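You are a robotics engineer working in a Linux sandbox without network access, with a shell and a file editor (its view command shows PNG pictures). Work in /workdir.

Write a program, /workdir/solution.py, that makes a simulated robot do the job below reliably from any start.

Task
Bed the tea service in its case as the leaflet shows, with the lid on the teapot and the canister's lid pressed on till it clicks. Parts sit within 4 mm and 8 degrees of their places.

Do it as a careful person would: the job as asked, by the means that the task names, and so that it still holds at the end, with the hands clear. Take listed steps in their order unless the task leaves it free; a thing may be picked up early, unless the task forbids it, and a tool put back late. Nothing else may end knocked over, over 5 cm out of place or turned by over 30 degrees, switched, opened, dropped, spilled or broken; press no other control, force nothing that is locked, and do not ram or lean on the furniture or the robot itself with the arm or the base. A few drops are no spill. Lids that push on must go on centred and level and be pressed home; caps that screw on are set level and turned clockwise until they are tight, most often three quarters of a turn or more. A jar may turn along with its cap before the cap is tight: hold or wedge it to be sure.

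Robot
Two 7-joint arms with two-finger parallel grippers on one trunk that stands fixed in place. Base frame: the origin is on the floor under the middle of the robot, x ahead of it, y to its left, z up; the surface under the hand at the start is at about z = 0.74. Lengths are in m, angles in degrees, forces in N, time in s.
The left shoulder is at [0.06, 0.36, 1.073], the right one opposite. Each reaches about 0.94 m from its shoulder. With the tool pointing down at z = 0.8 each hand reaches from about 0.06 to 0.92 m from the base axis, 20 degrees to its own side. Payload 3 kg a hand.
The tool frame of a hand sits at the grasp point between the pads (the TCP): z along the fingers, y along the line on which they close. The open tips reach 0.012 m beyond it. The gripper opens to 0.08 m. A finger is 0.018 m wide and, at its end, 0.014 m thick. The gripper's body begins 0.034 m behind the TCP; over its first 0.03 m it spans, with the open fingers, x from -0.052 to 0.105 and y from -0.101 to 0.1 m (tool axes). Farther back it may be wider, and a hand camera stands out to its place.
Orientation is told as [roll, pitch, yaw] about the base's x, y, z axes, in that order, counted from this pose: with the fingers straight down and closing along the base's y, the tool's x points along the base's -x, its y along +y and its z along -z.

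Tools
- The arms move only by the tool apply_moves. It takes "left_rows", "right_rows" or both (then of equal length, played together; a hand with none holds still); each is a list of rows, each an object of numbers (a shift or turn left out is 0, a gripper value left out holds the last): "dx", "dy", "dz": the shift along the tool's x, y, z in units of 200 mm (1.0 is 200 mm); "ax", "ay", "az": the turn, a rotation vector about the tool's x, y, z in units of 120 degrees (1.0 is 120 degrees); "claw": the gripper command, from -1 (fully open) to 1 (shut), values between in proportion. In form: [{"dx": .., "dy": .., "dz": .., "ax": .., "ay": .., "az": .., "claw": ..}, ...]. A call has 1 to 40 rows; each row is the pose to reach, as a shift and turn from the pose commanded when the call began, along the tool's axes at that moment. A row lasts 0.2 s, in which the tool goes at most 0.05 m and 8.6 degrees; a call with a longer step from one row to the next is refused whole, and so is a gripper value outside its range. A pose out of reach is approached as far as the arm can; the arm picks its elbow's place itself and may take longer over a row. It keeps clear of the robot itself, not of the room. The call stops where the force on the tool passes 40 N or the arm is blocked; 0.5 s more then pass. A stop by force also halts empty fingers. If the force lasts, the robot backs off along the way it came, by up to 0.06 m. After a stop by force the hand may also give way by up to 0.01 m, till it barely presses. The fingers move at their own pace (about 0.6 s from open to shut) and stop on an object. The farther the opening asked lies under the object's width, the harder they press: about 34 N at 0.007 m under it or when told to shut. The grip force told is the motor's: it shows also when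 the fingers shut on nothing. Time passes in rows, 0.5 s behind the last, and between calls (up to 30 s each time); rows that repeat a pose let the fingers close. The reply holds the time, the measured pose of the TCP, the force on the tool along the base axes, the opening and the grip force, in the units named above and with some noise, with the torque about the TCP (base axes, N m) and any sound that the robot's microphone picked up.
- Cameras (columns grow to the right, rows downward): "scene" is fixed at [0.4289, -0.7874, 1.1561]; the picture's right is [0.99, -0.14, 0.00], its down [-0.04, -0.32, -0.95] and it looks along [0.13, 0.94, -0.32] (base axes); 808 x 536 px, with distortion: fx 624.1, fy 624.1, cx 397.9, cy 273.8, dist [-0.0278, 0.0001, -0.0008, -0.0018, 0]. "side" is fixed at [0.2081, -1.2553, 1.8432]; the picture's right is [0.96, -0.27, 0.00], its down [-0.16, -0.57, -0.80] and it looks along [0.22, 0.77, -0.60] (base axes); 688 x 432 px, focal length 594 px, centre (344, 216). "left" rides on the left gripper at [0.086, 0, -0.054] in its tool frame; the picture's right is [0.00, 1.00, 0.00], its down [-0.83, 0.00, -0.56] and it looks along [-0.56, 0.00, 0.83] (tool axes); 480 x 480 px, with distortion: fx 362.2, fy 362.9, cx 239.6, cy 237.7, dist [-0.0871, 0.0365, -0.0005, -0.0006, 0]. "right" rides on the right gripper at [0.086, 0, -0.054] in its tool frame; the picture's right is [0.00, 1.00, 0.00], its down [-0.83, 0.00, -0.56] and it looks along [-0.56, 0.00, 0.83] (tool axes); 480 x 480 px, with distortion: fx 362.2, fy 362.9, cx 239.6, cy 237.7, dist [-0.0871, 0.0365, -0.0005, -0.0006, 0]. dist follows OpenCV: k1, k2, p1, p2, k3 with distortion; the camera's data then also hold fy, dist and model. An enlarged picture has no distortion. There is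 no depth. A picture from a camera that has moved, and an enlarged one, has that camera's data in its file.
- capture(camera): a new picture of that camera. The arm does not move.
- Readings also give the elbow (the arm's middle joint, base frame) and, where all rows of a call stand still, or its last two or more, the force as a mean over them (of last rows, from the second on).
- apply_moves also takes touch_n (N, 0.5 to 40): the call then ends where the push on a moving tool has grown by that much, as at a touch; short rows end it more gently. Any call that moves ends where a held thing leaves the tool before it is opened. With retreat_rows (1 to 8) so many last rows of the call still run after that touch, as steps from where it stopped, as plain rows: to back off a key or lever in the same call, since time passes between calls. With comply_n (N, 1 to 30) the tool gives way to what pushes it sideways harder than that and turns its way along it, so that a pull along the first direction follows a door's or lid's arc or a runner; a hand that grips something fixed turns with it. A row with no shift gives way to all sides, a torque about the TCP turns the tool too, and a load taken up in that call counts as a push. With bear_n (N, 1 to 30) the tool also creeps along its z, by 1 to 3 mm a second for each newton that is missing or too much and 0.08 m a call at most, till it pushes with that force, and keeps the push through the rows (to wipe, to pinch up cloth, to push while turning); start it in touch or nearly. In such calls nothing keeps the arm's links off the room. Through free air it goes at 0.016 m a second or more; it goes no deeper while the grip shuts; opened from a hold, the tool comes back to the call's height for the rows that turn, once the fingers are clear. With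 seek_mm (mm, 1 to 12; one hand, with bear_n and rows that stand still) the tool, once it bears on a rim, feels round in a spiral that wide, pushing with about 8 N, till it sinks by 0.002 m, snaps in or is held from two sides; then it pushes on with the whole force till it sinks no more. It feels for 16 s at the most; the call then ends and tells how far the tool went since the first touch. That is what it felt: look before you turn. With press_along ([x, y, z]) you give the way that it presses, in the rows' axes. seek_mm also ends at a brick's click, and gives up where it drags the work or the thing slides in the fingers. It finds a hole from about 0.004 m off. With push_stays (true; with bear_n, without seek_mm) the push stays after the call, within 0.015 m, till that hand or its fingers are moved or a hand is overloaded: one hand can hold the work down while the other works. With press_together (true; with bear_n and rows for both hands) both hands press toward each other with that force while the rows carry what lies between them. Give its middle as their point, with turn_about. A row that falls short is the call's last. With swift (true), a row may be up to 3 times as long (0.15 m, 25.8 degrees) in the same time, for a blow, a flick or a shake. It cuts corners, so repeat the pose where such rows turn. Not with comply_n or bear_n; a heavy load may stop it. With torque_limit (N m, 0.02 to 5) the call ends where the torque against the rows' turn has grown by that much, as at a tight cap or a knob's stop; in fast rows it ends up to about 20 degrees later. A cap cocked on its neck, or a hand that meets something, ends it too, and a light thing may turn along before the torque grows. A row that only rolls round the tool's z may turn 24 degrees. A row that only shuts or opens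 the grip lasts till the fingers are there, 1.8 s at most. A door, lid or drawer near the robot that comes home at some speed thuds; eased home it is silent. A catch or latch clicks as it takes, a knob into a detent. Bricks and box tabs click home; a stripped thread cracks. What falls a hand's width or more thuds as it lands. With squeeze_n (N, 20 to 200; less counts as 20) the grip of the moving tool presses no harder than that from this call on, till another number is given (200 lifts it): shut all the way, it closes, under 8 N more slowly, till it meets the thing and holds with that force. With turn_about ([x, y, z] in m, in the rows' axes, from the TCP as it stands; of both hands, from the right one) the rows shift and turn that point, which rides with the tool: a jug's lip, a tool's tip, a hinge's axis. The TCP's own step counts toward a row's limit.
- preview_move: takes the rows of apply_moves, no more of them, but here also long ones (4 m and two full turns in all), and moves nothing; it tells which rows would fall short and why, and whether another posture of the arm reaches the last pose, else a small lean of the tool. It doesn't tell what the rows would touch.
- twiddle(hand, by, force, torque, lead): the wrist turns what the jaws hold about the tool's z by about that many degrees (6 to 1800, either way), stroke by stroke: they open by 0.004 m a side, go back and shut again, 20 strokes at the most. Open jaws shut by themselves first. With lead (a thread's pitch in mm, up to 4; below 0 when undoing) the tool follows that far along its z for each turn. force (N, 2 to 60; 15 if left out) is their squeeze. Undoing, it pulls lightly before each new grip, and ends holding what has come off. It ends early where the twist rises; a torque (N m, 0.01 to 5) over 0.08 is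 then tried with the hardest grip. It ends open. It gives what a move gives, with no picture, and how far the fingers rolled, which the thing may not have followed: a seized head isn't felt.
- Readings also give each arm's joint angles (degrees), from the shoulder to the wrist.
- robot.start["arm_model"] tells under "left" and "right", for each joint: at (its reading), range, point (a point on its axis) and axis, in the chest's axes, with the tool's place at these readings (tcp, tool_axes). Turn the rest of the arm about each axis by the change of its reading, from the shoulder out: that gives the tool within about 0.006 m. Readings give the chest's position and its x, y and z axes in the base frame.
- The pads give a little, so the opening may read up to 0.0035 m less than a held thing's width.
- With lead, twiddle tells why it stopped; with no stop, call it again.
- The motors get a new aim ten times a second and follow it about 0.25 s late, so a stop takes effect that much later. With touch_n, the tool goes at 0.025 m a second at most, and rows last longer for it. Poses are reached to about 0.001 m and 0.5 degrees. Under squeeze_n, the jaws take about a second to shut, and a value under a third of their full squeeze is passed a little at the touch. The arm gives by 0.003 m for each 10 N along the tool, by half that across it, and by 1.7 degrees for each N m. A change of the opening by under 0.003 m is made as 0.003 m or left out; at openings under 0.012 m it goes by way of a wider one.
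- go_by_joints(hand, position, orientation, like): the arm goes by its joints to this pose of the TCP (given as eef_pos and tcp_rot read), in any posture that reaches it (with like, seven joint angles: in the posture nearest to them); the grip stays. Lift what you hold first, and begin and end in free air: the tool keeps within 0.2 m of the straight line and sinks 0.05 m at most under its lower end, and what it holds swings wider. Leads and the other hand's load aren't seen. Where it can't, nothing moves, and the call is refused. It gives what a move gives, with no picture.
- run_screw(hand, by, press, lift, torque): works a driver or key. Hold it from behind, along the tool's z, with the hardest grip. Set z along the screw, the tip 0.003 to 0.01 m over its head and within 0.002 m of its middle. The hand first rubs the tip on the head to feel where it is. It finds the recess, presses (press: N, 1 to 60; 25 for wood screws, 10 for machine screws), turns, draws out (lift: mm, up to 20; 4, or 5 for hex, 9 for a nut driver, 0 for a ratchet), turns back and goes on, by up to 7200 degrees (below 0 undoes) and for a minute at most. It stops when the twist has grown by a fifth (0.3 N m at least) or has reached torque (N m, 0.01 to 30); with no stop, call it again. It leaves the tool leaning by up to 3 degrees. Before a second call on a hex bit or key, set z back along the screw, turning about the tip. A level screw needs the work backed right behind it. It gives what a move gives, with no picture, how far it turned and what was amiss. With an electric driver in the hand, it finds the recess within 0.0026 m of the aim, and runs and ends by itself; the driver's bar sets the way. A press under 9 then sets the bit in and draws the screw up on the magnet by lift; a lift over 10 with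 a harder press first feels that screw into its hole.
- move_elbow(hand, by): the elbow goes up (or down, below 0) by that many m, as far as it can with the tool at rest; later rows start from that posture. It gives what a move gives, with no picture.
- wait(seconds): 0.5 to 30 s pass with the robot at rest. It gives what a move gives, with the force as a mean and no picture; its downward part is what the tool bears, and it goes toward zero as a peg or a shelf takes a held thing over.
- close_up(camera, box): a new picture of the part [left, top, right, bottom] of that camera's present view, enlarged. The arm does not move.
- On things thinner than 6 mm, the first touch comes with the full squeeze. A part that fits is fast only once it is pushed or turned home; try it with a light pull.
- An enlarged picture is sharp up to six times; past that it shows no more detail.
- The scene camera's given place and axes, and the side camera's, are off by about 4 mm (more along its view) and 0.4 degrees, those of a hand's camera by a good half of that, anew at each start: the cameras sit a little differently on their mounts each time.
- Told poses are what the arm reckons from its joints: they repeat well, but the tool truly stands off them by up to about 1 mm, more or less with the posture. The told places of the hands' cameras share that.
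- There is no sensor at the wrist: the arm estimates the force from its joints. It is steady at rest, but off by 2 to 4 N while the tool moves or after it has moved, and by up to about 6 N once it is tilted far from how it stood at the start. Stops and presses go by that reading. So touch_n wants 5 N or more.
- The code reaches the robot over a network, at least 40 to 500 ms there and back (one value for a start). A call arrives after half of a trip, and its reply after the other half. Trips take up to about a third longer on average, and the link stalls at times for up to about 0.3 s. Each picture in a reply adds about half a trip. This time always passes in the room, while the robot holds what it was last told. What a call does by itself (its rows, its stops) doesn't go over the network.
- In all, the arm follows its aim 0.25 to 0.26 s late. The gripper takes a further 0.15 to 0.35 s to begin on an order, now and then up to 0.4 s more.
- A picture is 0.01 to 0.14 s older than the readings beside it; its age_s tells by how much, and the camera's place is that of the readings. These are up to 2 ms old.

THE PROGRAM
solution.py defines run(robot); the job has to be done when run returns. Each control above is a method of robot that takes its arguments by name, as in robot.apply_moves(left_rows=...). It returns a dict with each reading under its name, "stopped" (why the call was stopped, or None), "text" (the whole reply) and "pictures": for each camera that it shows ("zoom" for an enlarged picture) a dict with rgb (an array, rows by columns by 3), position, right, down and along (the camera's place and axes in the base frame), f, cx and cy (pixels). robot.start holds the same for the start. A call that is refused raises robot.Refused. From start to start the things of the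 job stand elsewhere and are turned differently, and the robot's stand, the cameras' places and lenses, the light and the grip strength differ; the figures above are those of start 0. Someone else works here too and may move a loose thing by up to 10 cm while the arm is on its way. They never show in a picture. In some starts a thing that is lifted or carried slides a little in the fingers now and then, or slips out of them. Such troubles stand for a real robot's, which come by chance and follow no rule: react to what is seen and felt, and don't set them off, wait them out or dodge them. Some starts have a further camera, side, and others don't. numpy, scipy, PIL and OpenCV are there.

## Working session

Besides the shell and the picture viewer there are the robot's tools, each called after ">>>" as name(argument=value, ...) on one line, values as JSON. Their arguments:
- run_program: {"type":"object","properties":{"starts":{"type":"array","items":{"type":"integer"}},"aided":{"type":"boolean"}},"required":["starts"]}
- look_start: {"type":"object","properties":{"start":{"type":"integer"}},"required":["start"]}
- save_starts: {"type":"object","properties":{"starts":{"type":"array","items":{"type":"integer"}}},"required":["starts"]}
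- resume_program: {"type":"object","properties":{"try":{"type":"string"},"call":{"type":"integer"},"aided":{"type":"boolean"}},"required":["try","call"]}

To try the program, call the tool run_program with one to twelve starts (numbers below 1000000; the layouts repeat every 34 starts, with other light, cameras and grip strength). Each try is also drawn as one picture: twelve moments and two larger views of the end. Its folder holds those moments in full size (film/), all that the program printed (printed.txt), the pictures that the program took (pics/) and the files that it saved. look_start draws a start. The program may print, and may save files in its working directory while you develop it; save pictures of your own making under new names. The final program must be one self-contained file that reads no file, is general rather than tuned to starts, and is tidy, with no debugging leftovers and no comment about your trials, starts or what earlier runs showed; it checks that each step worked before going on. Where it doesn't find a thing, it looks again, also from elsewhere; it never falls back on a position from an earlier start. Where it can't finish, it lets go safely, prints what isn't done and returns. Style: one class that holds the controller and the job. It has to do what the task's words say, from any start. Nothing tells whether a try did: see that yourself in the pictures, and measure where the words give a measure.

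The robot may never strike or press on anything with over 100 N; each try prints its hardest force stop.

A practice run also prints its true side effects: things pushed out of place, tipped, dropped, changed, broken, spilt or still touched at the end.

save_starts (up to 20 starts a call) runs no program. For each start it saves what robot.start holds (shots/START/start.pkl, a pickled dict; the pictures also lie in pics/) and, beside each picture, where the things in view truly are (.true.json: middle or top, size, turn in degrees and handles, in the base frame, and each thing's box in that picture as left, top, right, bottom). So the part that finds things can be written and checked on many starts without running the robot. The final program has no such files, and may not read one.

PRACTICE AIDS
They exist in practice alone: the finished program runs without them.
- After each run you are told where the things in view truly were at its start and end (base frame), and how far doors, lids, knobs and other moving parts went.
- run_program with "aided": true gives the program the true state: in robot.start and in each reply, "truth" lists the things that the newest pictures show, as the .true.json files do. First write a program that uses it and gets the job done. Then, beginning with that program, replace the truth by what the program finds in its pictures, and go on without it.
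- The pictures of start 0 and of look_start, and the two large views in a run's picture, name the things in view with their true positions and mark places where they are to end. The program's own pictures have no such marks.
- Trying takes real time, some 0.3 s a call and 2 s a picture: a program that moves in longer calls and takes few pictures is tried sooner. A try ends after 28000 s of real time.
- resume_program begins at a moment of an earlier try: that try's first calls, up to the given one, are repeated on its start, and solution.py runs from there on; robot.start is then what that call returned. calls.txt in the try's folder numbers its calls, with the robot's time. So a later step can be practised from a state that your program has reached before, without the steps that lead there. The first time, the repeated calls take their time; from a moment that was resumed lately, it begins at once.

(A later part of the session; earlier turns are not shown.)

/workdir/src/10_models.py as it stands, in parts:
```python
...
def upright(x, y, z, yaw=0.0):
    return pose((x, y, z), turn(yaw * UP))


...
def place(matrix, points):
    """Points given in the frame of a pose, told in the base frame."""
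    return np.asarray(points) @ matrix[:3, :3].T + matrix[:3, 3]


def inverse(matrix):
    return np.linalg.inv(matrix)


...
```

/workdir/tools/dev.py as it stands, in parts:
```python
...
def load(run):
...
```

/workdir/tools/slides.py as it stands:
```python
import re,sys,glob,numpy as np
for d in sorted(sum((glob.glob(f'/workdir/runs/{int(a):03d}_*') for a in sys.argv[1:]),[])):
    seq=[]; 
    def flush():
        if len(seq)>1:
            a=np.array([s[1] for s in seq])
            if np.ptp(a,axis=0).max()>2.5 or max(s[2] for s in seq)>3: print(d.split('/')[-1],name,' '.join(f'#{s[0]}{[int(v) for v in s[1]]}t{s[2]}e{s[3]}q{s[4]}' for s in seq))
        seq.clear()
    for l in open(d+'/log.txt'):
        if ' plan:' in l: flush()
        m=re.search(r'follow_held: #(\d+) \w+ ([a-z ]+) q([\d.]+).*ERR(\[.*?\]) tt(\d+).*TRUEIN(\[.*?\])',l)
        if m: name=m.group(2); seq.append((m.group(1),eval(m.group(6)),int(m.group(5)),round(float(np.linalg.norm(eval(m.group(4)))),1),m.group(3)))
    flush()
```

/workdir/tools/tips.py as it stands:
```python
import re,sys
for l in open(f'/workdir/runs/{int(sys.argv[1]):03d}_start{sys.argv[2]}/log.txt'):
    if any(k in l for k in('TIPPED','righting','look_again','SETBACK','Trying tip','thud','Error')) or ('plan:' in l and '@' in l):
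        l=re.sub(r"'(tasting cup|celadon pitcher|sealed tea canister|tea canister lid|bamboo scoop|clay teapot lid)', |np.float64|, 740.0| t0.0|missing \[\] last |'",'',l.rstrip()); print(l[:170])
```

>>> run_program(starts=[0,31,25,33,30,27], aided=true)

```text
start 0: the program ran to its end; ended at 559 s after 281 calls; force stops 0; side effects: none; picture: runs/018_start0/film.png
truly, at the start (base frame, m): tea service case middle [0.458, 0.08, 0.756], turned 73.0 degrees; clay teapot middle [0.419, 0.336, 0.762], turned -88.0 degrees; clay teapot lid middle [0.471, -0.158, 0.751], turned -59.0 degrees; celadon pitcher middle [0.735, -0.142, 0.768], turned 77.0 degrees; tasting cup middle [0.828, 0.361, 0.758], turned 142.0 degrees; tasting cup middle [0.628, 0.18, 0.758], turned 79.0 degrees; tasting cup middle [0.685, -0.223, 0.758], turned -157.0 degrees; tasting cup middle [0.657, 0.352, 0.758], turned -123.0 degrees; sealed tea canister middle [0.704, 0.156, 0.766], turned 38.0 degrees; bamboo scoop middle [0.576, -0.148, 0.748], turned -31.0 degrees; tea canister lid middle [0.636, 0.436, 0.746], turned -113.0 degrees
truly, at the end (base frame, m): tea service case middle [0.459, 0.08, 0.756], turned 73.0 degrees; clay teapot middle [0.399, 0.022, 0.774], turned 72.0 degrees; clay teapot lid middle [0.4, 0.023, 0.8], turned -23.0 degrees; celadon pitcher middle [0.428, 0.116, 0.78], turned 120.0 degrees; tasting cup middle [0.519, 0.121, 0.77], turned 125.0 degrees; tasting cup middle [0.503, 0.069, 0.77], turned 2.0 degrees; tasting cup middle [0.486, 0.016, 0.77], turned -159.0 degrees; tasting cup middle [0.47, -0.036, 0.77], turned -155.0 degrees; sealed tea canister middle [0.451, 0.187, 0.778], turned -9.0 degrees; bamboo scoop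 middle [0.531, 0.175, 0.771], turned -107.0 degrees; tea canister lid middle [0.451, 0.187, 0.803], turned -145.0 degrees

start 31: the program ran to its end; ended at 643 s after 281 calls; force stops 0; side effects: none; picture: runs/018_start31/film.png
truly, at the start (base frame, m): tea service case middle [0.462, 0.053, 0.756], turned -9.0 degrees; clay teapot middle [0.511, 0.285, 0.762], turned 23.0 degrees; clay teapot lid middle [0.461, -0.126, 0.751], turned -13.0 degrees; celadon pitcher middle [0.596, -0.41, 0.768], turned 61.0 degrees; tasting cup middle [0.699, 0.131, 0.758], turned -10.0 degrees; tasting cup middle [0.384, -0.299, 0.758], turned 145.0 degrees; tasting cup middle [0.656, -0.259, 0.758], turned -96.0 degrees; tasting cup middle [0.743, 0.31, 0.758], turned -70.0 degrees; sealed tea canister middle [0.88, -0.252, 0.766], turned -39.0 degrees; bamboo scoop middle [0.72, -0.061, 0.748], turned 5.0 degrees; tea canister lid middle [0.794, 0.163, 0.746], turned -115.0 degrees
truly, at the end (base frame, m): tea service case middle [0.463, 0.053, 0.756], turned -9.0 degrees; clay teapot middle [0.398, 0.103, 0.774], turned -8.0 degrees; clay teapot lid middle [0.397, 0.104, 0.8], turned 66.0 degrees; celadon pitcher middle [0.495, 0.089, 0.78], turned 157.0 degrees; tasting cup middle [0.511, 0.0, 0.77], turned -34.0 degrees; tasting cup middle [0.404, 0.017, 0.77], turned -119.0 degrees; tasting cup middle [0.458, 0.008, 0.77], turned -15.0 degrees; tasting cup middle [0.349, 0.026, 0.77], turned -94.0 degrees; sealed tea canister middle [0.569, 0.076, 0.778], turned -78.0 degrees; bamboo scoop middle [0.568, -0.005, 0.771], turned -9.0 degrees; tea canister lid middle [0.569, 0.076, 0.803], turned -109.0 degrees
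Trying tip failed the teapot lid has shifted

start 25: the program ran to its end; ended at 611 s after 303 calls; force stops 0; side effects: none; picture: runs/018_start25/film.png
truly, at the start (base frame, m): tea service case middle [0.447, 0.111, 0.756], turned -82.0 degrees; clay teapot middle [0.575, 0.416, 0.762], turned -49.0 degrees; clay teapot lid middle [0.691, -0.028, 0.751], turned 134.0 degrees; celadon pitcher middle [0.616, -0.115, 0.768], turned -29.0 degrees; tasting cup middle [0.434, 0.363, 0.758], turned 130.0 degrees; tasting cup middle [0.675, -0.291, 0.758], turned -117.0 degrees; tasting cup middle [0.517, -0.116, 0.758], turned -24.0 degrees; tasting cup middle [0.74, 0.215, 0.758], turned 99.0 degrees; sealed tea canister middle [0.37, -0.09, 0.766], turned -85.0 degrees; bamboo scoop middle [0.711, 0.119, 0.748], turned 140.0 degrees; tea canister lid middle [0.757, 0.455, 0.746], turned -137.0 degrees
truly, at the end (base frame, m): tea service case middle [0.447, 0.111, 0.756], turned -82.0 degrees; clay teapot middle [0.477, 0.187, 0.774], turned -81.0 degrees; clay teapot lid middle [0.476, 0.188, 0.8], turned -129.0 degrees; celadon pitcher middle [0.491, 0.092, 0.78], turned 24.0 degrees; tasting cup middle [0.388, 0.211, 0.77], turned 168.0 degrees; tasting cup middle [0.396, 0.157, 0.77], turned -78.0 degrees; tasting cup middle [0.403, 0.102, 0.77], turned 0.0 degrees; tasting cup middle [0.41, 0.048, 0.77], turned 125.0 degrees; sealed tea canister middle [0.501, 0.018, 0.778], turned -66.0 degrees; bamboo scoop middle [0.424, -0.006, 0.771], turned -82.0 degrees; tea canister lid middle [0.501, 0.018, 0.803], turned 174.0 degrees
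Trying again: the canister lid slipped out of the fingers
Trying again: the white cup has shifted

start 33: the program ran to its end; ended at 2369 s after 497 calls; force stops 0; side effects: gs teapot is still touched; picture: runs/018_start33/film.png
truly, at the start (base frame, m): tea service case middle [0.59, 0.0, 0.756], turned -90.0 degrees; clay teapot middle [0.476, 0.248, 0.762], turned 25.0 degrees; clay teapot lid middle [0.767, -0.328, 0.751], turned -167.0 degrees; celadon pitcher middle [0.608, -0.278, 0.768], turned 103.0 degrees; tasting cup middle [0.733, 0.153, 0.758], turned 143.0 degrees; tasting cup middle [0.678, -0.263, 0.758], turned -4.0 degrees; tasting cup middle [0.398, -0.035, 0.758], turned -69.0 degrees; tasting cup middle [0.648, 0.276, 0.758], turned -156.0 degrees; sealed tea canister middle [0.727, 0.044, 0.766], turned -166.0 degrees; bamboo scoop middle [0.463, -0.21, 0.748], turned 127.0 degrees; tea canister lid middle [0.674, 0.364, 0.746], turned -179.0 degrees
truly, at the end (base frame, m): tea service case middle [0.59, -0.002, 0.756], turned -90.0 degrees; clay teapot middle [0.18, 0.074, 0.76], turned -50.0 degrees; clay teapot lid middle [0.535, -0.387, 0.751], turned 65.0 degrees; celadon pitcher middle [0.63, -0.026, 0.78], turned 104.0 degrees; tasting cup middle [0.672, 0.076, 0.79], turned 109.0 degrees; tasting cup middle [0.545, 0.051, 0.77], turned 12.0 degrees; tasting cup middle [0.545, -0.004, 0.77], turned -39.0 degrees; tasting cup middle [0.545, 0.106, 0.77], turned -154.0 degrees; sealed tea canister middle [0.63, -0.102, 0.778], turned 123.0 degrees; bamboo scoop middle [0.551, -0.114, 0.771], turned 90.0 degrees; tea canister lid middle [0.63, -0.102, 0.803], turned 167.0 degrees
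Trying again: the teapot is not where it was
Trying again: the teapot is not where it was
Trying again: the teapot is not between the fingers
Trying again: the pitcher is not where it was
Trying again: the white cup slipped out of the fingers
Trying again: the white cup is not where it was
Trying again: the white cup is not where it was
Trying again: the white cup is not where it was
Trying again: the white cup is not where it was
Not done: the teapot is not in its place.
Not done: the teapot lid is not in its place.
Not done: the white cup is not in its place.

start 30: the program ran to its end; ended at 444 s after 250 calls; force stops 0; side effects: none; picture: runs/018_start30/film.png
truly, at the start (base frame, m): tea service case middle [0.59, 0.0, 0.756], turned -90.0 degrees; clay teapot middle [0.613, 0.218, 0.762], turned 172.0 degrees; clay teapot lid middle [0.437, -0.164, 0.751], turned -59.0 degrees; celadon pitcher middle [0.645, -0.251, 0.768], turned 58.0 degrees; tasting cup middle [0.757, -0.103, 0.758], turned -82.0 degrees; tasting cup middle [0.636, -0.354, 0.758], turned -79.0 degrees; tasting cup middle [0.453, 0.047, 0.758], turned -147.0 degrees; tasting cup middle [0.774, -0.021, 0.758], turned 54.0 degrees; sealed tea canister middle [0.351, -0.151, 0.766], turned -86.0 degrees; bamboo scoop middle [0.758, 0.087, 0.748], turned 126.0 degrees; tea canister lid middle [0.616, 0.315, 0.746], turned 76.0 degrees
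truly, at the end (base frame, m): tea service case middle [0.59, -0.001, 0.756], turned -90.0 degrees; clay teapot middle [0.63, 0.071, 0.774], turned -90.0 degrees; clay teapot lid middle [0.63, 0.072, 0.8], turned -154.0 degrees; celadon pitcher middle [0.631, -0.026, 0.78], turned 58.0 degrees; tasting cup middle [0.545, 0.107, 0.77], turned -8.0 degrees; tasting cup middle [0.545, 0.051, 0.77], turned -49.0 degrees; tasting cup middle [0.545, -0.004, 0.77], turned 137.0 degrees; tasting cup middle [0.546, -0.058, 0.77], turned 129.0 degrees; sealed tea canister middle [0.629, -0.102, 0.778], turned -41.0 degrees; bamboo scoop middle [0.551, -0.114, 0.771], turned 90.0 degrees; tea canister lid middle [0.629, -0.102, 0.803], turned 45.0 degrees
Trying tip failed the teapot has shifted

start 27: the program ran to its end; ended at 483 s after 253 calls; force stops 0; side effects: none; picture: runs/018_start27/film.png
truly, at the start (base frame, m): tea service case middle [0.411, 0.055, 0.756], turned 178.0 degrees; clay teapot middle [0.485, 0.388, 0.762], turned 174.0 degrees; clay teapot lid middle [0.699, 0.179, 0.751], turned -92.0 degrees; celadon pitcher middle [0.595, -0.202, 0.768], turned -17.0 degrees; tasting cup middle [0.488, 0.234, 0.758], turned -19.0 degrees; tasting cup middle [0.494, -0.31, 0.758], turned 4.0 degrees; tasting cup middle [0.321, -0.14, 0.758], turned -74.0 degrees; tasting cup middle [0.76, 0.079, 0.758], turned 140.0 degrees; sealed tea canister middle [0.61, -0.085, 0.766], turned -174.0 degrees; bamboo scoop middle [0.718, -0.082, 0.748], turned -54.0 degrees; tea canister lid middle [0.644, 0.381, 0.746], turned 10.0 degrees
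truly, at the end (base frame, m): tea service case middle [0.411, 0.055, 0.756], turned 178.0 degrees; clay teapot middle [0.483, 0.012, 0.774], turned 178.0 degrees; clay teapot lid middle [0.483, 0.012, 0.8], turned 174.0 degrees; celadon pitcher middle [0.385, 0.017, 0.78], turned 71.0 degrees; tasting cup middle [0.356, 0.102, 0.77], turned 43.0 degrees; tasting cup middle [0.466, 0.098, 0.77], turned 102.0 degrees; tasting cup middle [0.411, 0.1, 0.77], turned -151.0 degrees; tasting cup middle [0.522, 0.096, 0.77], turned 112.0 degrees; sealed tea canister middle [0.31, 0.02, 0.778], turned 78.0 degrees; bamboo scoop middle [0.3, 0.101, 0.774], turned -1.0 degrees; tea canister lid middle [0.31, 0.02, 0.803], turned -98.0 degrees
Trying tip failed the teapot has shifted
```

```bash
cd /workdir; for s in 0 31 25 33; do echo "--- $s"; python tools/tips.py 18 $s | cut -c1-190 | head -26; done; grep -n "white cup" runs/018_start33/log.txt | cut -c1-210 | grep -v take_stock | tail -32 | head -24; grep -n "scoop" runs/018_start27/log.txt | grep -v take_stock | cut -c1-200
```

```text
--- 0
81 righting_spot: [392.2, 364.2, 816.2] y-15.1 t119.8 tool [0.36, -0.0, 0.798, 45.0, 0.0, 90.0] want 90
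98 look_again: #13 (teapot, 0.94, [463.0, 437.9] y102.0,  ERR[2.0, 0.9, -0.5] tt0 dy0)
TIPPED teapot [(clay teapot, [0.461, 0.437, 0.762], 0)]
117 righting_spot: [402.2, -227.1, 812.3] y-17.2 t120.3 tool [0.39, 22.62, 0.798, -25.0, -0.0, 90.0] want 90
147 look_again: #19 (teapot lid@132, 0.86, [408.4, -221.0] y-130.4,  ERR[-2.6, -3.1, 2.7] tt132 dy-104)
TIPPED teapot lid [([0.411, -0.218, 0.753], 132)]
165 righting_spot: [452.2, 356.2, 815.3] y-165.3 t119.7 tool [0.42, -0.0, 0.798, 45.0, 0.0, 90.0] want 90
190 look_again: #23 (teapot, 0.86, [475.1, 290.2] y158.4,  ERR[0.1, -0.8, -0.5] tt0 dy0)
TIPPED teapot [(clay teapot, [0.475, 0.291, 0.762], 0)]
227 plan: == step 1 teapot lid@132 at [408.4, -221.0] y-130.4 -> left cost 21.0 polar [0.68, -59.05, 0.76, -26.34, -11.0, -30.0] spot False
240 righting_spot: [367.6, -126.8, 758.6] y-107.7 t90.3 tool [0.592, -59.534, 0.759, 5.0, 0.0, 60.0] want 102
256 look_again: #34 (teapot lid, 0.86, [360.3, -157.4] y0.0,  ERR[0.3, -0.4, 0.5] tt0)
--- 31
77 righting_spot: [521.7, -231.2, 814.9] y41.8 t119.7 tool [0.503, 17.354, 0.798, -5.0, 0.0, 90.0] want 90
109 look_again: #15 missing [teapot] last (pitcher, 0.57, [596.5, -407.8] y-0.0,  ERR[0.5, 2.2, 0.0] tt0)
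TIPPED teapot [(clay teapot, [0.46, -0.13, 0.762], 0)]
Trying tip failed the teapot lid has shifted
--- 25
80 righting_spot: [551.5, 410.3, 815.8] y-52.7 t119.7 tool [0.511, 3.366, 0.798, 5.0, -0.0, 90.0] want 90
99 look_again: #13 (teapot, 0.91, [689.3, 374.1] y62.1,  ERR[1.3, 1.1, -0.5] tt0 dy0)
TIPPED teapot [(clay teapot, [0.688, 0.373, 0.762], 0)]
116 righting_spot: [547.6, 201.0, 811.9] y143.4 t120.2 tool [0.532, -16.39, 0.798, 85.0, -0.0, 90.0] want 90
136 look_again: #17 (teapot lid, 0.81, [548.4, 192.1] y-0.0,  ERR[-0.6, 1.1, 0.5] tt0)
TIPPED teapot lid [([0.549, 0.191, 0.751], 0)]
150 righting_spot: [550.2, 409.7, 815.2] y-52.1 t119.6 tool [0.511, 3.366, 0.798, 5.0, 0.0, 90.0] want 90
188 look_again: #23 (teapot@180, 0.85, [618.4, 341.5] y-81.8,  ERR[-0.6, 2.5, 0.2] tt180 dy-180)
TIPPED teapot [(clay teapot, [0.619, 0.339, 0.761], 180)]
188 plan: == step 0 teapot@180 at [618.4, 341.5] y-81.8 -> left cost 37.0 polar [0.56, -1.9, 0.77, -34.93, -0.0, -30.0] spot False
214 righting_spot: [580.4, 349.8, 799.7] y-43.4 t113.1 tool [0.541, -3.18, 0.788, 5.0, 0.0, 83.0] want 150
233 look_again: #27 (teapot, 0.89, [610.8, 322.7] y-48.3,  ERR[0.8, -0.3, -0.5] tt0 dy-0)
386 #55 SETBACK canister lid q0.96 sh0.73 d[-0.3, -0.1, 0.4] t0.1 ERR[0.3, 0.9, -0.0] tt0 | stopped in row 5 (left hand): the held thing left the tool; the commanded pose
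389 look_again: #56 (canister lid, 0.83, [736.6, 355.2] y0.0,  ERR[-0.4, 1.2, 0.5] tt0)
546 #83 SETBACK white cup q1.00 sh1.00 d[0.5, -2.7, 0.0] ERR[-0.3, 1.3, -0.5] tt0 | None
--- 33
84 righting_spot: [330.2, 64.9, 815.5] y83.6 t119.8 tool [0.525, 59.036, 0.798, -5.0, -0.0, 90.0] want 90
120 look_again: #15 (teapot@180, 0.5, [180.6, 72.5] y-73.2,  ERR[1.6, -1.5, 1.2] tt101 dy-23)
TIPPED teapot [(clay teapot, [0.179, 0.074, 0.76], 101)]
144 righting_spot: [553.4, -401.4, 812.6] y-136.9 t120.0 tool [0.514, -6.71, 0.798, -85.0, -0.0, 90.0] want 90
163 look_again: #19 (teapot lid, 0.86, [533.8, -387.9] y0.0,  ERR[-1.2, -0.9, 0.5] tt0)
TIPPED teapot lid [([0.535, -0.387, 0.751], 0)]
163 plan: == step 0 teapot@180 at [180.6, 72.5] y-73.2 -> right cost 36.8 polar [0.45, 74.41, 0.77, -12.59, -0.0, -30.0] spot False
168 #20 SETBACK teapot@180 q0.28 sh0.89 d[-1.3, 0.3, 0.0] ERR[1.1, 0.8, 1.2] tt101 dy-20 | None
188 look_again: #23 (teapot@180, 0.45, [179.2, 72.0] y130.1,  ERR[0.2, -2.0, 1.2] tt101 dy-180)
188 plan: == step 0 teapot@180 at [179.2, 72.0] y130.1 -> right cost 36.8 polar [0.45, 74.57, 0.77, 10.54, -0.0, -30.0] spot False
201 #24 SETBACK teapot@180 q0.34 sh0.91 d[-0.6, -0.9, 0.0] ERR[1.4, -1.4, 1.2] tt101 dy-21 | None
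222 look_again: #27 (teapot@180, 0.51, [181.0, 72.5] y-65.4,  ERR[2.0, -1.5, 1.2] tt101 dy-14)
222 plan: == step 0 teapot@180 at [181.0, 72.5] y-65.4 -> right cost 36.8 polar [0.45, 74.37, 0.77, -4.73, 0.0, -30.0] spot False
243 #28 SETBACK teapot@180 q0.36 sh0.88 d[-1.8, 1.1, 0.0] ERR[0.6, 1.8, 1.2] tt101 dy-21 | None
1197 #75 SETBACK pitcher q0.17 sh0.82 d[1.4, 0.9, 0.0] ERR[86.1, 37.1, 0.0] tt0 | None
1208 look_again: #78 missing [teapot] last (pitcher, 0.77, [549.4, -311.2] y-0.0,  ERR[0.4, -0.2, 0.0] tt0)
1417 #117 SETBACK white cup q0.35 sh0.87 d[1.7, 0.3, -0.1] t7.0 ERR[8.1, -1.8, -10.1] tt0 | stopped in row 5 (left hand): the held thing left the tool; the commanded pose
1429 look_again: #120 missing [teapot] last (white cup@180, 0.48, [699.2, 72.2] y-0.0,  ERR[26.2, -4.8, -32.5] tt12)
1429 plan: == step 8 white cup@180 at [699.2, 72.2] y-0.0 -> left cost 40.0 polar [0.7, -24.24, 0.76, -110.76, 0.0, -16.0] spot False
1439 #121 SETBACK white cup@180 q0.24 sh1.00 d[-0.1, 1.0, 0.0] ERR[17.7, -22.7, -32.5] tt12 | None
1454 look_again: #124 missing [teapot, white cup] last (teapot lid, 0.8, [534.7, -387.3] y0.0,  ERR[-0.3, -0.3, 0.5] tt0)
1618 plan: == step 8 white cup@180 at [703.3, 85.7] y-0.0 -> left cost 40.1 polar [0.7, -23.09, 0.76, -111.91, 0.0, -16.0] spot False
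1657 #135 SETBACK white cup@180 q0.29 sh1.00 d[-0.5, -0.9, 0.0] ERR[19.7, 20.3, -32.5] tt12 | None
1885 plan: == step 8 white cup@180 at [702.9, 86.1] y-0.0 -> left cost 40.0 polar [0.7, -23.08, 0.76, -111.92, -0.0, -16.0] spot False
1892 #152 SETBACK white cup@180 q0.31 sh1.00 d[0.4, 0.2, 0.0] ERR[20.1, 19.4, -32.5] tt12 | None
1907 look_again: #155 missing [teapot, white cup] last (teapot lid, 0.97, [534.9, -387.6] y-0.0,  ERR[-0.1, -0.6, 0.5] tt0)
98:1306 plan: == step 5 white cup at [733.5, 151.8, 740.0] y0.0 t0.0 -> left cost 0.5 polar [0.7, -17.17, 0.77, 47.17, 0.0, 0.0] spot False
99:1306 plan: == step 5 white cup at [648.7, 275.4, 740.0] y0.0 t0.0 -> left cost 0.2 polar [0.59, -8.18, 0.77, -21.82, 0.0, 0.0] spot False
100:1311 follow_part: #97 True white cup q0.98 sh1.00 d[0.5, 0.2, 0.0] t0.0 ERR[0.0, -0.7, -0.5] tt0
101:1316 follow_part: #98 True white cup q0.91 sh1.00 d[-0.2, 0.8, 0.0] t0.0 ERR[0.1, -0.9, -0.5] tt0
102:1320 follow_held: #99 True white cup q0.82 t0.1 chg[-0.2, -0.4, 0.1] ERR[-0.1, -1.2, -0.1] tt0 TRUEIN[1.0, 0.0, 16.0] w0.0417
103:1322 follow_held: #100 True white cup q0.91 t0.2 chg[0.6, 0.1, 0.0] ERR[-0.5, -0.8, -0.4] tt0 TRUEIN[1.0, 0.0, 16.0] w0.0415
105:1326 follow_held: #101 True white cup q0.90 t0.2 chg[-0.3, 0.5, -0.4] ERR[0.4, -0.9, -0.6] tt0 TRUEIN[1.0, -0.0, 15.0] w0.0415
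108:1333 follow_bedded: #102 True white cup q0.99 sh1.00 d[0.2, -0.5, -0.1] t0.2 ERR[0.4, -0.6, -0.6] tt0
131:1402 plan: == step 8 white cup at [733.5, 151.8, 740.0] y0.0 t0.0 -> left cost 1.0 polar [0.7, -17.17, 0.77, 47.17, 0.0, 0.0] spot False
132:1405 follow_part: #115 True white cup q1.00 sh1.00 d[-0.5, -0.3, 0.0] t0.0 ERR[0.0, -1.4, -0.5] tt0
133:1411 follow_part: #116 True white cup q0.82 sh1.00 d[0.1, 0.1, 0.0] t0.0 ERR[0.1, -1.3, -0.5] tt0
134:1415 follow_held: #117 True white cup q0.78 t0.2 chg[-0.4, -0.5, -0.3] ERR[-0.3, -1.1, -0.1] tt0 TRUEIN[-0.0, 1.0, 16.0] w0.0416
135:1417 #117 SETBACK white cup q0.35 sh0.87 d[1.7, 0.3, -0.1] t7.0 ERR[8.1, -1.8, -10.1] tt0 | stopped in row 5 (left hand): the held thing left the tool; the commanded pose is now the measured one
136:Trying again: the white cup slipped out of the fingers
137:1429 look_again: #120 missing ['teapot'] last ('white cup@180', 0.48, '[699.2, 72.2, 740.0] y-0.0 t0.0', ' ERR[26.2, -4.8, -32.5] tt12')
138:1429 plan: == step 8 white cup@180 at [699.2, 72.2, 740.0] y-0.0 t0.0 -> left cost 40.0 polar [0.7, -24.24, 0.76, -110.76, 0.0, -16.0] spot False
139:1439 #121 SETBACK white cup@180 q0.24 sh1.00 d[-0.1, 1.0, 0.0] t0.0 ERR[17.7, -22.7, -32.5] tt12 | None
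140:Trying again: the white cup is not where it was
141:1454 look_again: #124 missing ['teapot', 'white cup'] last ('teapot lid', 0.8, '[534.7, -387.3, 740.0] y0.0 t0.0', ' ERR[-0.3, -0.3, 0.5] tt0')
149:1618 plan: == step 8 white cup@180 at [703.3, 85.7, 740.0] y-0.0 t0.0 -> left cost 40.1 polar [0.7, -23.09, 0.76, -111.91, 0.0, -16.0] spot False
150:1657 #135 SETBACK white cup@180 q0.29 sh1.00 d[-0.5, -0.9, 0.0] t0.0 ERR[19.7, 20.3, -32.5] tt12 | None
151:Trying again: the white cup is not where it was
161:1885 plan: == step 8 white cup@180 at [702.9, 86.1, 740.0] y-0.0 t0.0 -> left cost 40.0 polar [0.7, -23.08, 0.76, -111.92, -0.0, -16.0] spot False
162:1892 #152 SETBACK white cup@180 q0.31 sh1.00 d[0.4, 0.2, 0.0] t0.0 ERR[20.1, 19.4, -32.5] tt12 | None
123:440 plan: == step 9 scoop at [712.4, -81.5, 740.0] y125.4 t0.0 -> right cost 3.3 polar [0.71, 23.12, 0.76, -32.74, 0.0, 0.0] spot False
124:451 follow_part: #75 True scoop q0.99 sh1.00 d[1.6, 1.4, 0.0] t0.0 ERR[-0.1, -1.2, 0.0] tt0 dy180
125:457 follow_part: #76 True scoop q0.96 sh1.00 d[0.1, 0.4, 0.0] t0.0 ERR[0.1, -0.9, 0.0] tt0 dy180
126:461 follow_held: #77 True scoop q0.86 t0.1 chg[-0.4, -0.2, -0.1] ERR[0.5, -1.2, 0.1] tt0 dy180 TRUEIN[-2.0, 1.0, 15.0] w0.025
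127:465 follow_held: #78 True scoop q0.84 t0.2 chg[0.7, -0.3, 0.0] ERR[0.9, 0.0, -0.4] tt0 dy180 TRUEIN[-1.0, 0.0, 15.0] w0.025
129:469 follow_held: #79 True scoop q0.90 t0.2 chg[0.2, 0.5, -0.1] ERR[0.4, -1.2, -0.2] tt0 dy-180 TRUEIN[-2.0, 0.0, 15.0] w0.025
133:476 follow_bedded: #80 True scoop q0.62 sh1.00 d[-1.5, -0.0, 0.5] t0.1 ERR[0.0, -1.6, -2.5] tt5 dy179
```

View /workdir/runs/018_start33/film.png

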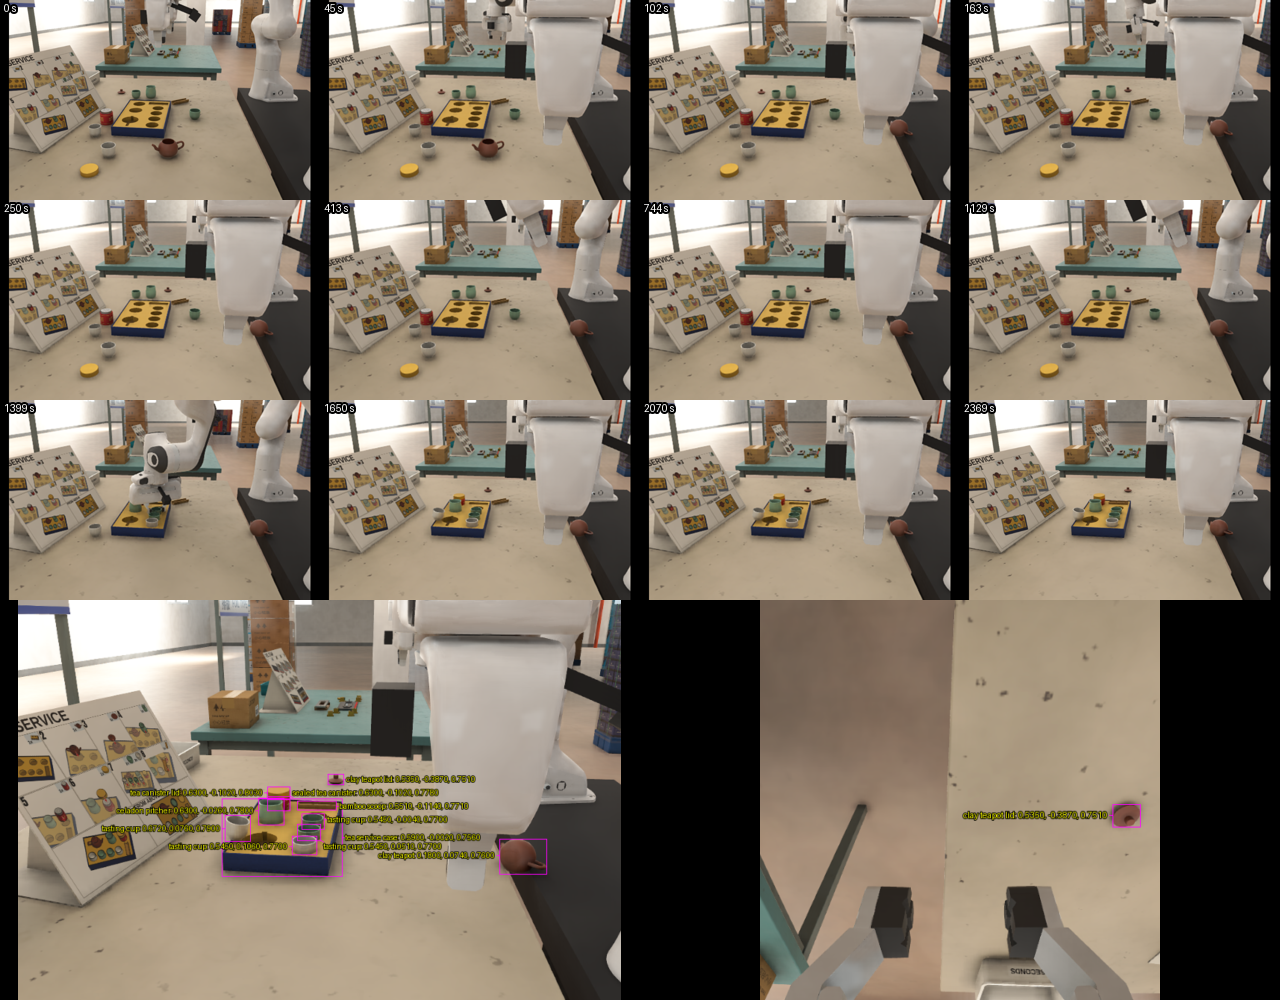

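```bash
cd /workdir/tools; cat > slips.py <<'E'
from dev import *
import re
for d in sorted(glob.glob('/workdir/runs/0*_start*')):
    if not glob.glob(d+'/log.pkl') or int(d[14:17])<int(sys.argv[1]): continue
    L=pickle.load(open(d+'/log.pkl','rb')); grip=None; n=0; prev=None; truth=None
    for i,e in enumerate(L):
        if e[0]=='look' and e[8]: truth=e[8]
        if e[0]!='play': continue
        R=e[5]; h=e[1]; w=R[h+'_gripper_width']; f=R[h+'_gripper_force']
        if f>15 and w>.008 and (grip is None): grip=(R['t'],e[3][:3,3],w); n+=1; calls=0
        elif grip is not None:
            calls+=1
            if 'left the tool' in R['text'] or w<.003:
                case=[t for t in truth if t['name']=='tea service case']
                rel=np.round(place(inverse(upright(*case[0]['centre'],case[0]['yaw'])),e[3][:3,3])[:2]*1000) if case else None
                print(d[14:],'pick',n,'w',grip[2],'dt',round(R['t']-grip[0],1),'call',calls,re.findall(r'row \d+',R['stopped'] or ''),'moved',np.round((e[3][:3,3]-grip[1])*1000),'incase',rel); grip=None
            elif f<10: grip=None
E
python slips.py 0; ls /workdir/runs | awk -F_ '$1>=9' | wc -l; python slides.py 2>&1 | tail -30 | cut -c1-200
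```

```text
010_start6 pick 9 w 0.0421 dt 1.7 call 1 ['row 4'] moved [ 0. -0. 84.] incase [-186.  190.]
011_start14 pick 5 w 0.0468 dt 3.5 call 2 ['row 5'] moved [-84.  96.  84.] incase [ -51. -207.]
011_start16 pick 4 w 0.0466 dt 1.6 call 1 ['row 4'] moved [-1. -0. 84.] incase [ 183. -137.]
014_start25 pick 15 w 0.0467 dt 50.9 call 30 [] moved [ 3.  1. 83.] incase [-168.  172.]
61
```

```bash
cd /workdir/tools; cat > slips.py <<'E'
from dev import *
import re
tot=0; runs=0
for d in sorted(glob.glob('/workdir/runs/0*_start*')):
    if not glob.glob(d+'/log.pkl') or int(d[14:17])<int(sys.argv[1]): continue
    L=pickle.load(open(d+'/log.pkl','rb')); grip=None; n=0; truth=None; runs+=1; case=[]; ctx=''
    for i,e in enumerate(L):
        if e[0]=='look' and e[8]: case=[t for t in e[8] if t['name']=='tea service case'] or case
        if e[0]!='play': continue
        R=e[5]; h=e[1]; w=R[h+'_gripper_width']; f=R[h+'_gripper_force']
        if grip is not None:
            calls+=1
            if 'left the tool' in R['text'] or w<.003:
                rel=np.round(place(inverse(upright(*case[0]['centre'],case[0]['yaw'])),e[3][:3,3])[:2]*1000) if case else None
                print(d[14:],'pick',n,'w',grip[2],'dt',round(R['t']-grip[0],1),'call',calls,re.findall(r'row \d+',R['stopped'] or ''),'moved',np.round((e[3][:3,3]-grip[1])*1000),'incase',rel); grip=None
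            elif f<5: grip=None
        elif f>8 and w>.008: grip=(R['t'],e[3][:3,3],w); n+=1; calls=0
    tot+=n
print(runs,tot)
E
python slips.py 0; grep -c "slipped" ../runs/*/log.txt | grep -v ":0"
```

```text
010_start6 pick 9 w 0.0421 dt 1.7 call 1 ['row 4'] moved [ 0. -0. 84.] incase [-186.  190.]
011_start14 pick 5 w 0.0468 dt 3.5 call 2 ['row 5'] moved [-84.  96.  84.] incase [ -51. -207.]
011_start16 pick 4 w 0.0466 dt 1.6 call 1 ['row 4'] moved [-1. -0. 84.] incase [ 183. -137.]
014_start25 pick 15 w 0.0467 dt 50.9 call 30 [] moved [ 3.  1. 83.] incase [-168.  172.]
61 743
../runs/012_start10/log.txt:1
../runs/013_start51/log.txt:2
../runs/014_start25/log.txt:3
../runs/015_start33/log.txt:1
../runs/017_start25/log.txt:1
../runs/018_start25/log.txt:1
../runs/018_start33/log.txt:1
```

```bash
cd /workdir/runs; for f in 012_start10 013_start51 014_start25 015_start33 017_start25 018_start25 018_start33; do echo "== $f"; grep -B3 -A1 "slipped" $f/log.txt | cut -c1-150 | grep -v "^--" | sed 's/ERR.*| /| /' | grep -v Trying; done; grep -l -i "left the tool\|slipped" */printed.txt */log.txt 2>/dev/null | tr '\n' ' '; head -c 1500 018_start33/calls.txt
```

```text
== 012_start10
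280 follow_part: #56 True green cup q0.97 sh1.00 d[-0.4, 0.1, 0.0] t0.0 ERR[0.7, -1.0, -0.5] tt0
285 follow_part: #57 True green cup q0.86 sh1.00 d[-0.0, -0.1, 0.0] t0.0 ERR[0.0, -0.9, -0.5] tt0
289 #57 SETBACK green cup q0.86 sh1.00 d[-0.0, -0.1, 0.0] t0.0 | stopped in row 4 (right hand): the held thing left the tool;
298 look_again: #60 missing ['green cup'] last ('white cup', np.float64(0.97), '[643.4, 276.2, 740.0] y0.0 t0.0', '')
== 013_start51
300 follow_part: #61 True green cup q0.94 sh1.00 d[0.3, -0.1, 0.0] t0.0 ERR[0.4, 0.0, -0.5] tt0
305 follow_part: #62 True green cup q0.83 sh1.00 d[0.2, 0.1, 0.0] t0.0 ERR[0.6, 0.1, -0.5] tt0
308 #62 SETBACK green cup q0.83 sh1.00 d[0.2, 0.1, 0.0] t0.0 | stopped in row 4 (right hand): the held thing left the tool; th
310 look_again: #63 missing [] last ('green cup', np.float64(0.46), '[810.9, -129.7, 740.0] y-0.0 t0.0', ' ERR[-6.1, -1.7, -2.5] tt63')
488 follow_part: #102 True scoop q0.97 sh1.00 d[-0.1, -0.8, 0.0] t0.0 ERR[0.8, -0.2, 0.0] tt0 dy-180
493 follow_part: #103 True scoop q0.95 sh1.00 d[-0.8, -0.0, 0.0] t0.0 ERR[1.0, -0.2, 0.0] tt0 dy-180
496 #103 SETBACK scoop q0.95 sh1.00 d[-0.8, -0.0, 0.0] t0.0 | stopped in row 4 (left hand): the held thing left the too
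500 look_again: #104 missing [] last ('scoop', np.float64(0.89), '[850.2, 219.0, 740.0] y134.4 t0.0', ' ERR[0.2, -0.0, 0.0] tt0 dy-180')
== 014_start25
338 follow_part: #47 True teapot q0.64 sh0.72 d[-0.4, -0.7, 0.0] t0.0
339 follow_part: #48 True teapot q0.69 sh0.77 d[0.7, -1.9, 0.0] t0.0
344 #48 SETBACK teapot q0.69 sh0.77 d[0.7, -1.9, 0.0] t0.0 | stopped in row 4 (left hand): the held thing left the tool; the commanded pose is now the
357 look_again: #51 missing [] last ('teapot', 0.46, '[662.9, 440.8, 740.0] y-68.7 t0.0', '')
1024 follow_part: #107 True canister q0.86 sh0.92 d[-0.4, -0.8, 0.0] t0.0
1026 follow_part: #108 True canister q0.86 sh0.94 d[-1.2, -2.5, 0.0] t0.0
1031 #108 SETBACK canister q0.86 sh0.94 d[-1.2, -2.5, 0.0] t0.0 | stopped in row 4 (left hand): the held thing left the tool; the commanded pose is no
1034 look_again: #109 missing [] last ('canister', 0.74, '[395.8, -98.6, 740.0] y0.0 t0.0', '')
1532 follow_held: #200 True canister lid q0.85 t0.7 chg[0.4, -0.2, 1.7] ERR[-0.5, 1.3, 3.2] tt180 TRUEIN[2.0, -1.0, 14.0] w0.0464
1536 #200 SETBACK canister lid q0.35 sh0.90 d[-0.5, -0.0, -0.5] t10.5 | stopped in row 17 (left hand): the held thing left t
1544 look_again: #202 missing [] last ('canister lid', 0.94, '[592.6, 302.6, 740.0] y-0.0 t0.0', '')
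== 015_start33
452 follow_part: #69 True pitcher@180 q0.71 sh1.00 d[-0.2, -1.0, 0.0] t0.0 ERR[-0.7, -0.6, 0.2] tt180
458 follow_part: #70 True pitcher@180 q0.85 sh1.00 d[-0.4, 0.8, 0.0] t0.0 ERR[-0.4, 0.2, 0.2] tt180
461 #70 SETBACK pitcher@180 q0.85 sh1.00 d[-0.4, 0.8, 0.0] t0.0 | stopped in row 4 (right hand): the held thing left the too
475 look_again: #73 missing [] last ('pitcher@180', 0.63, '[510.2, -287.9, 740.0] y0.0 t0.0', ' ERR[-0.8, -0.9, 0.2] tt180')
== 017_start25
818 follow_part: #77 True pitcher q0.88 sh1.00 d[-0.4, -0.4, 0.0] t0.0 ERR[0.8, 1.2, 0.0] tt0
824 follow_part: #78 True pitcher q0.79 sh0.83 d[-1.0, 0.1, 0.0] t0.0 ERR[1.8, 0.9, 0.0] tt0
828 #78 SETBACK pitcher q0.79 sh0.83 d[-1.0, 0.1, 0.0] t0.0 | stopped in row 4 (left hand): the held thing left the tool; the c
846 look_again: #81 missing ['teapot lid'] last ('pitcher@92', 0.65, '[573.1, -210.4, 740.0] y93.6 t0.0', ' ERR[0.5, 2.2, 0.2] tt92 dy89')
== 018_start25
380 follow_part: #54 True canister lid q0.89 sh1.00 d[0.3, 1.0, 0.0] t0.0 ERR[0.2, 0.7, 0.5] tt0
384 follow_held: #55 True canister lid q0.96 t0.1 chg[0.1, 1.0, -0.3] ERR[0.2, 0.8, -0.1] tt0 TRUEIN[-1.0, 0.0, 7.0] w0.0478
386 #55 SETBACK canister lid q0.96 sh0.73 d[-0.3, -0.1, 0.4] t0.1 | stopped in row 5 (left hand): the held thing left the tool
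389 look_again: #56 missing [] last ('canister lid', 0.83, '[736.6, 355.2, 740.0] y0.0 t0.0', ' ERR[-0.4, 1.2, 0.5] tt0')
== 018_start33
1411 follow_part: #116 True white cup q0.82 sh1.00 d[0.1, 0.1, 0.0] t0.0 ERR[0.1, -1.3, -0.5] tt0
1415 follow_held: #117 True white cup q0.78 t0.2 chg[-0.4, -0.5, -0.3] ERR[-0.3, -1.1, -0.1] tt0 TRUEIN[-0.0, 1.0, 16.0] w0.0416
1417 #117 SETBACK white cup q0.35 sh0.87 d[1.7, 0.3, -0.1] t7.0 | stopped in row 5 (left hand): the held thing left the tool
1429 look_again: #120 missing ['teapot'] last ('white cup@180', 0.48, '[699.2, 72.2, 740.0] y-0.0 t0.0', ' ERR[26.2, -4.8, -32.5] tt12')
012_start10/printed.txt 013_start51/printed.txt 014_start25/printed.txt 015_start33/printed.txt 017_start25/printed.txt 018_start25/printed.txt 018_start33/printed.txt 010_start6/log.txt 011_start14/log.txt 011_start16/log.txt 011_start17/log.txt 012_start10/log.txt 013_start51/log.txt 014_start25/log.txt 015_start33/log.txt 017_start25/log.txt 018_start25/log.txt 018_start33/log.txt 1 3.8 s apply_moves
2 5.6 s apply_moves
3 5.8 s capture
4 8.1 s apply_moves
5 8.4 s capture
6 12.4 s apply_moves
7 17.3 s apply_moves
8 17.5 s capture
9 19.9 s apply_moves
10 20.1 s capture
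11 31.4 s apply_moves
12 31.6 s capture
13 35.5 s apply_moves
14 35.7 s capture
15 39.6 s apply_moves
16 39.8 s capture
17 44.7 s apply_moves
18 46.8 s apply_moves
19 51.6 s apply_moves
20 53.8 s apply_moves
21 54.0 s capture
22 57.9 s apply_moves
23 58.1 s capture
24 62.0 s apply_moves
25 62.2 s capture
26 68.1 s apply_moves
27 75.8 s apply_moves
28 76.0 s capture
29 77.1 s apply_moves
30 81.2 s apply_moves
31 83.0 s apply_moves
32 84.5 s apply_moves
33 84.7 s capture
34 89.7 s apply_moves
35 89.9 s capture
36 94.6 s apply_moves
37 96.3 s apply_moves
38 97.6 s apply_moves
39 99.1 s apply_moves
40 102.5 s apply_moves
41 102.7 s capture
42 108.5 s apply_moves
43 108.7 s capture
44 120.0 s apply_moves
45 120.2 s capture
46 135.3 s apply_moves
47 135.5 s capture
48 136.6 s apply_moves
49 140.7 s apply_moves
50 142.0 s apply_moves
51 143.6 s apply_moves
52 143.8 s capture
53 149.9 s apply_moves
54 150.1 s capture
55 154.9 s apply_moves
56 156.6 s apply_moves
57 157.9 s apply_moves
58 159.5 s apply_moves
59 162.9 s apply_moves
60 163.1 s capture
61 168.2 s apply_moves
62 168.4 s capture
63 171.1 s apply_moves
64 171.3 s capture
65 177.2 s apply_moves
66 177.4 s capture
67 188.4 s apply_moves
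68 188.7 s capture
69 201.2 s apply_moves
70 201.4 s capture
71 204.4 s apply_moves
72 204.7 s capture
7
```

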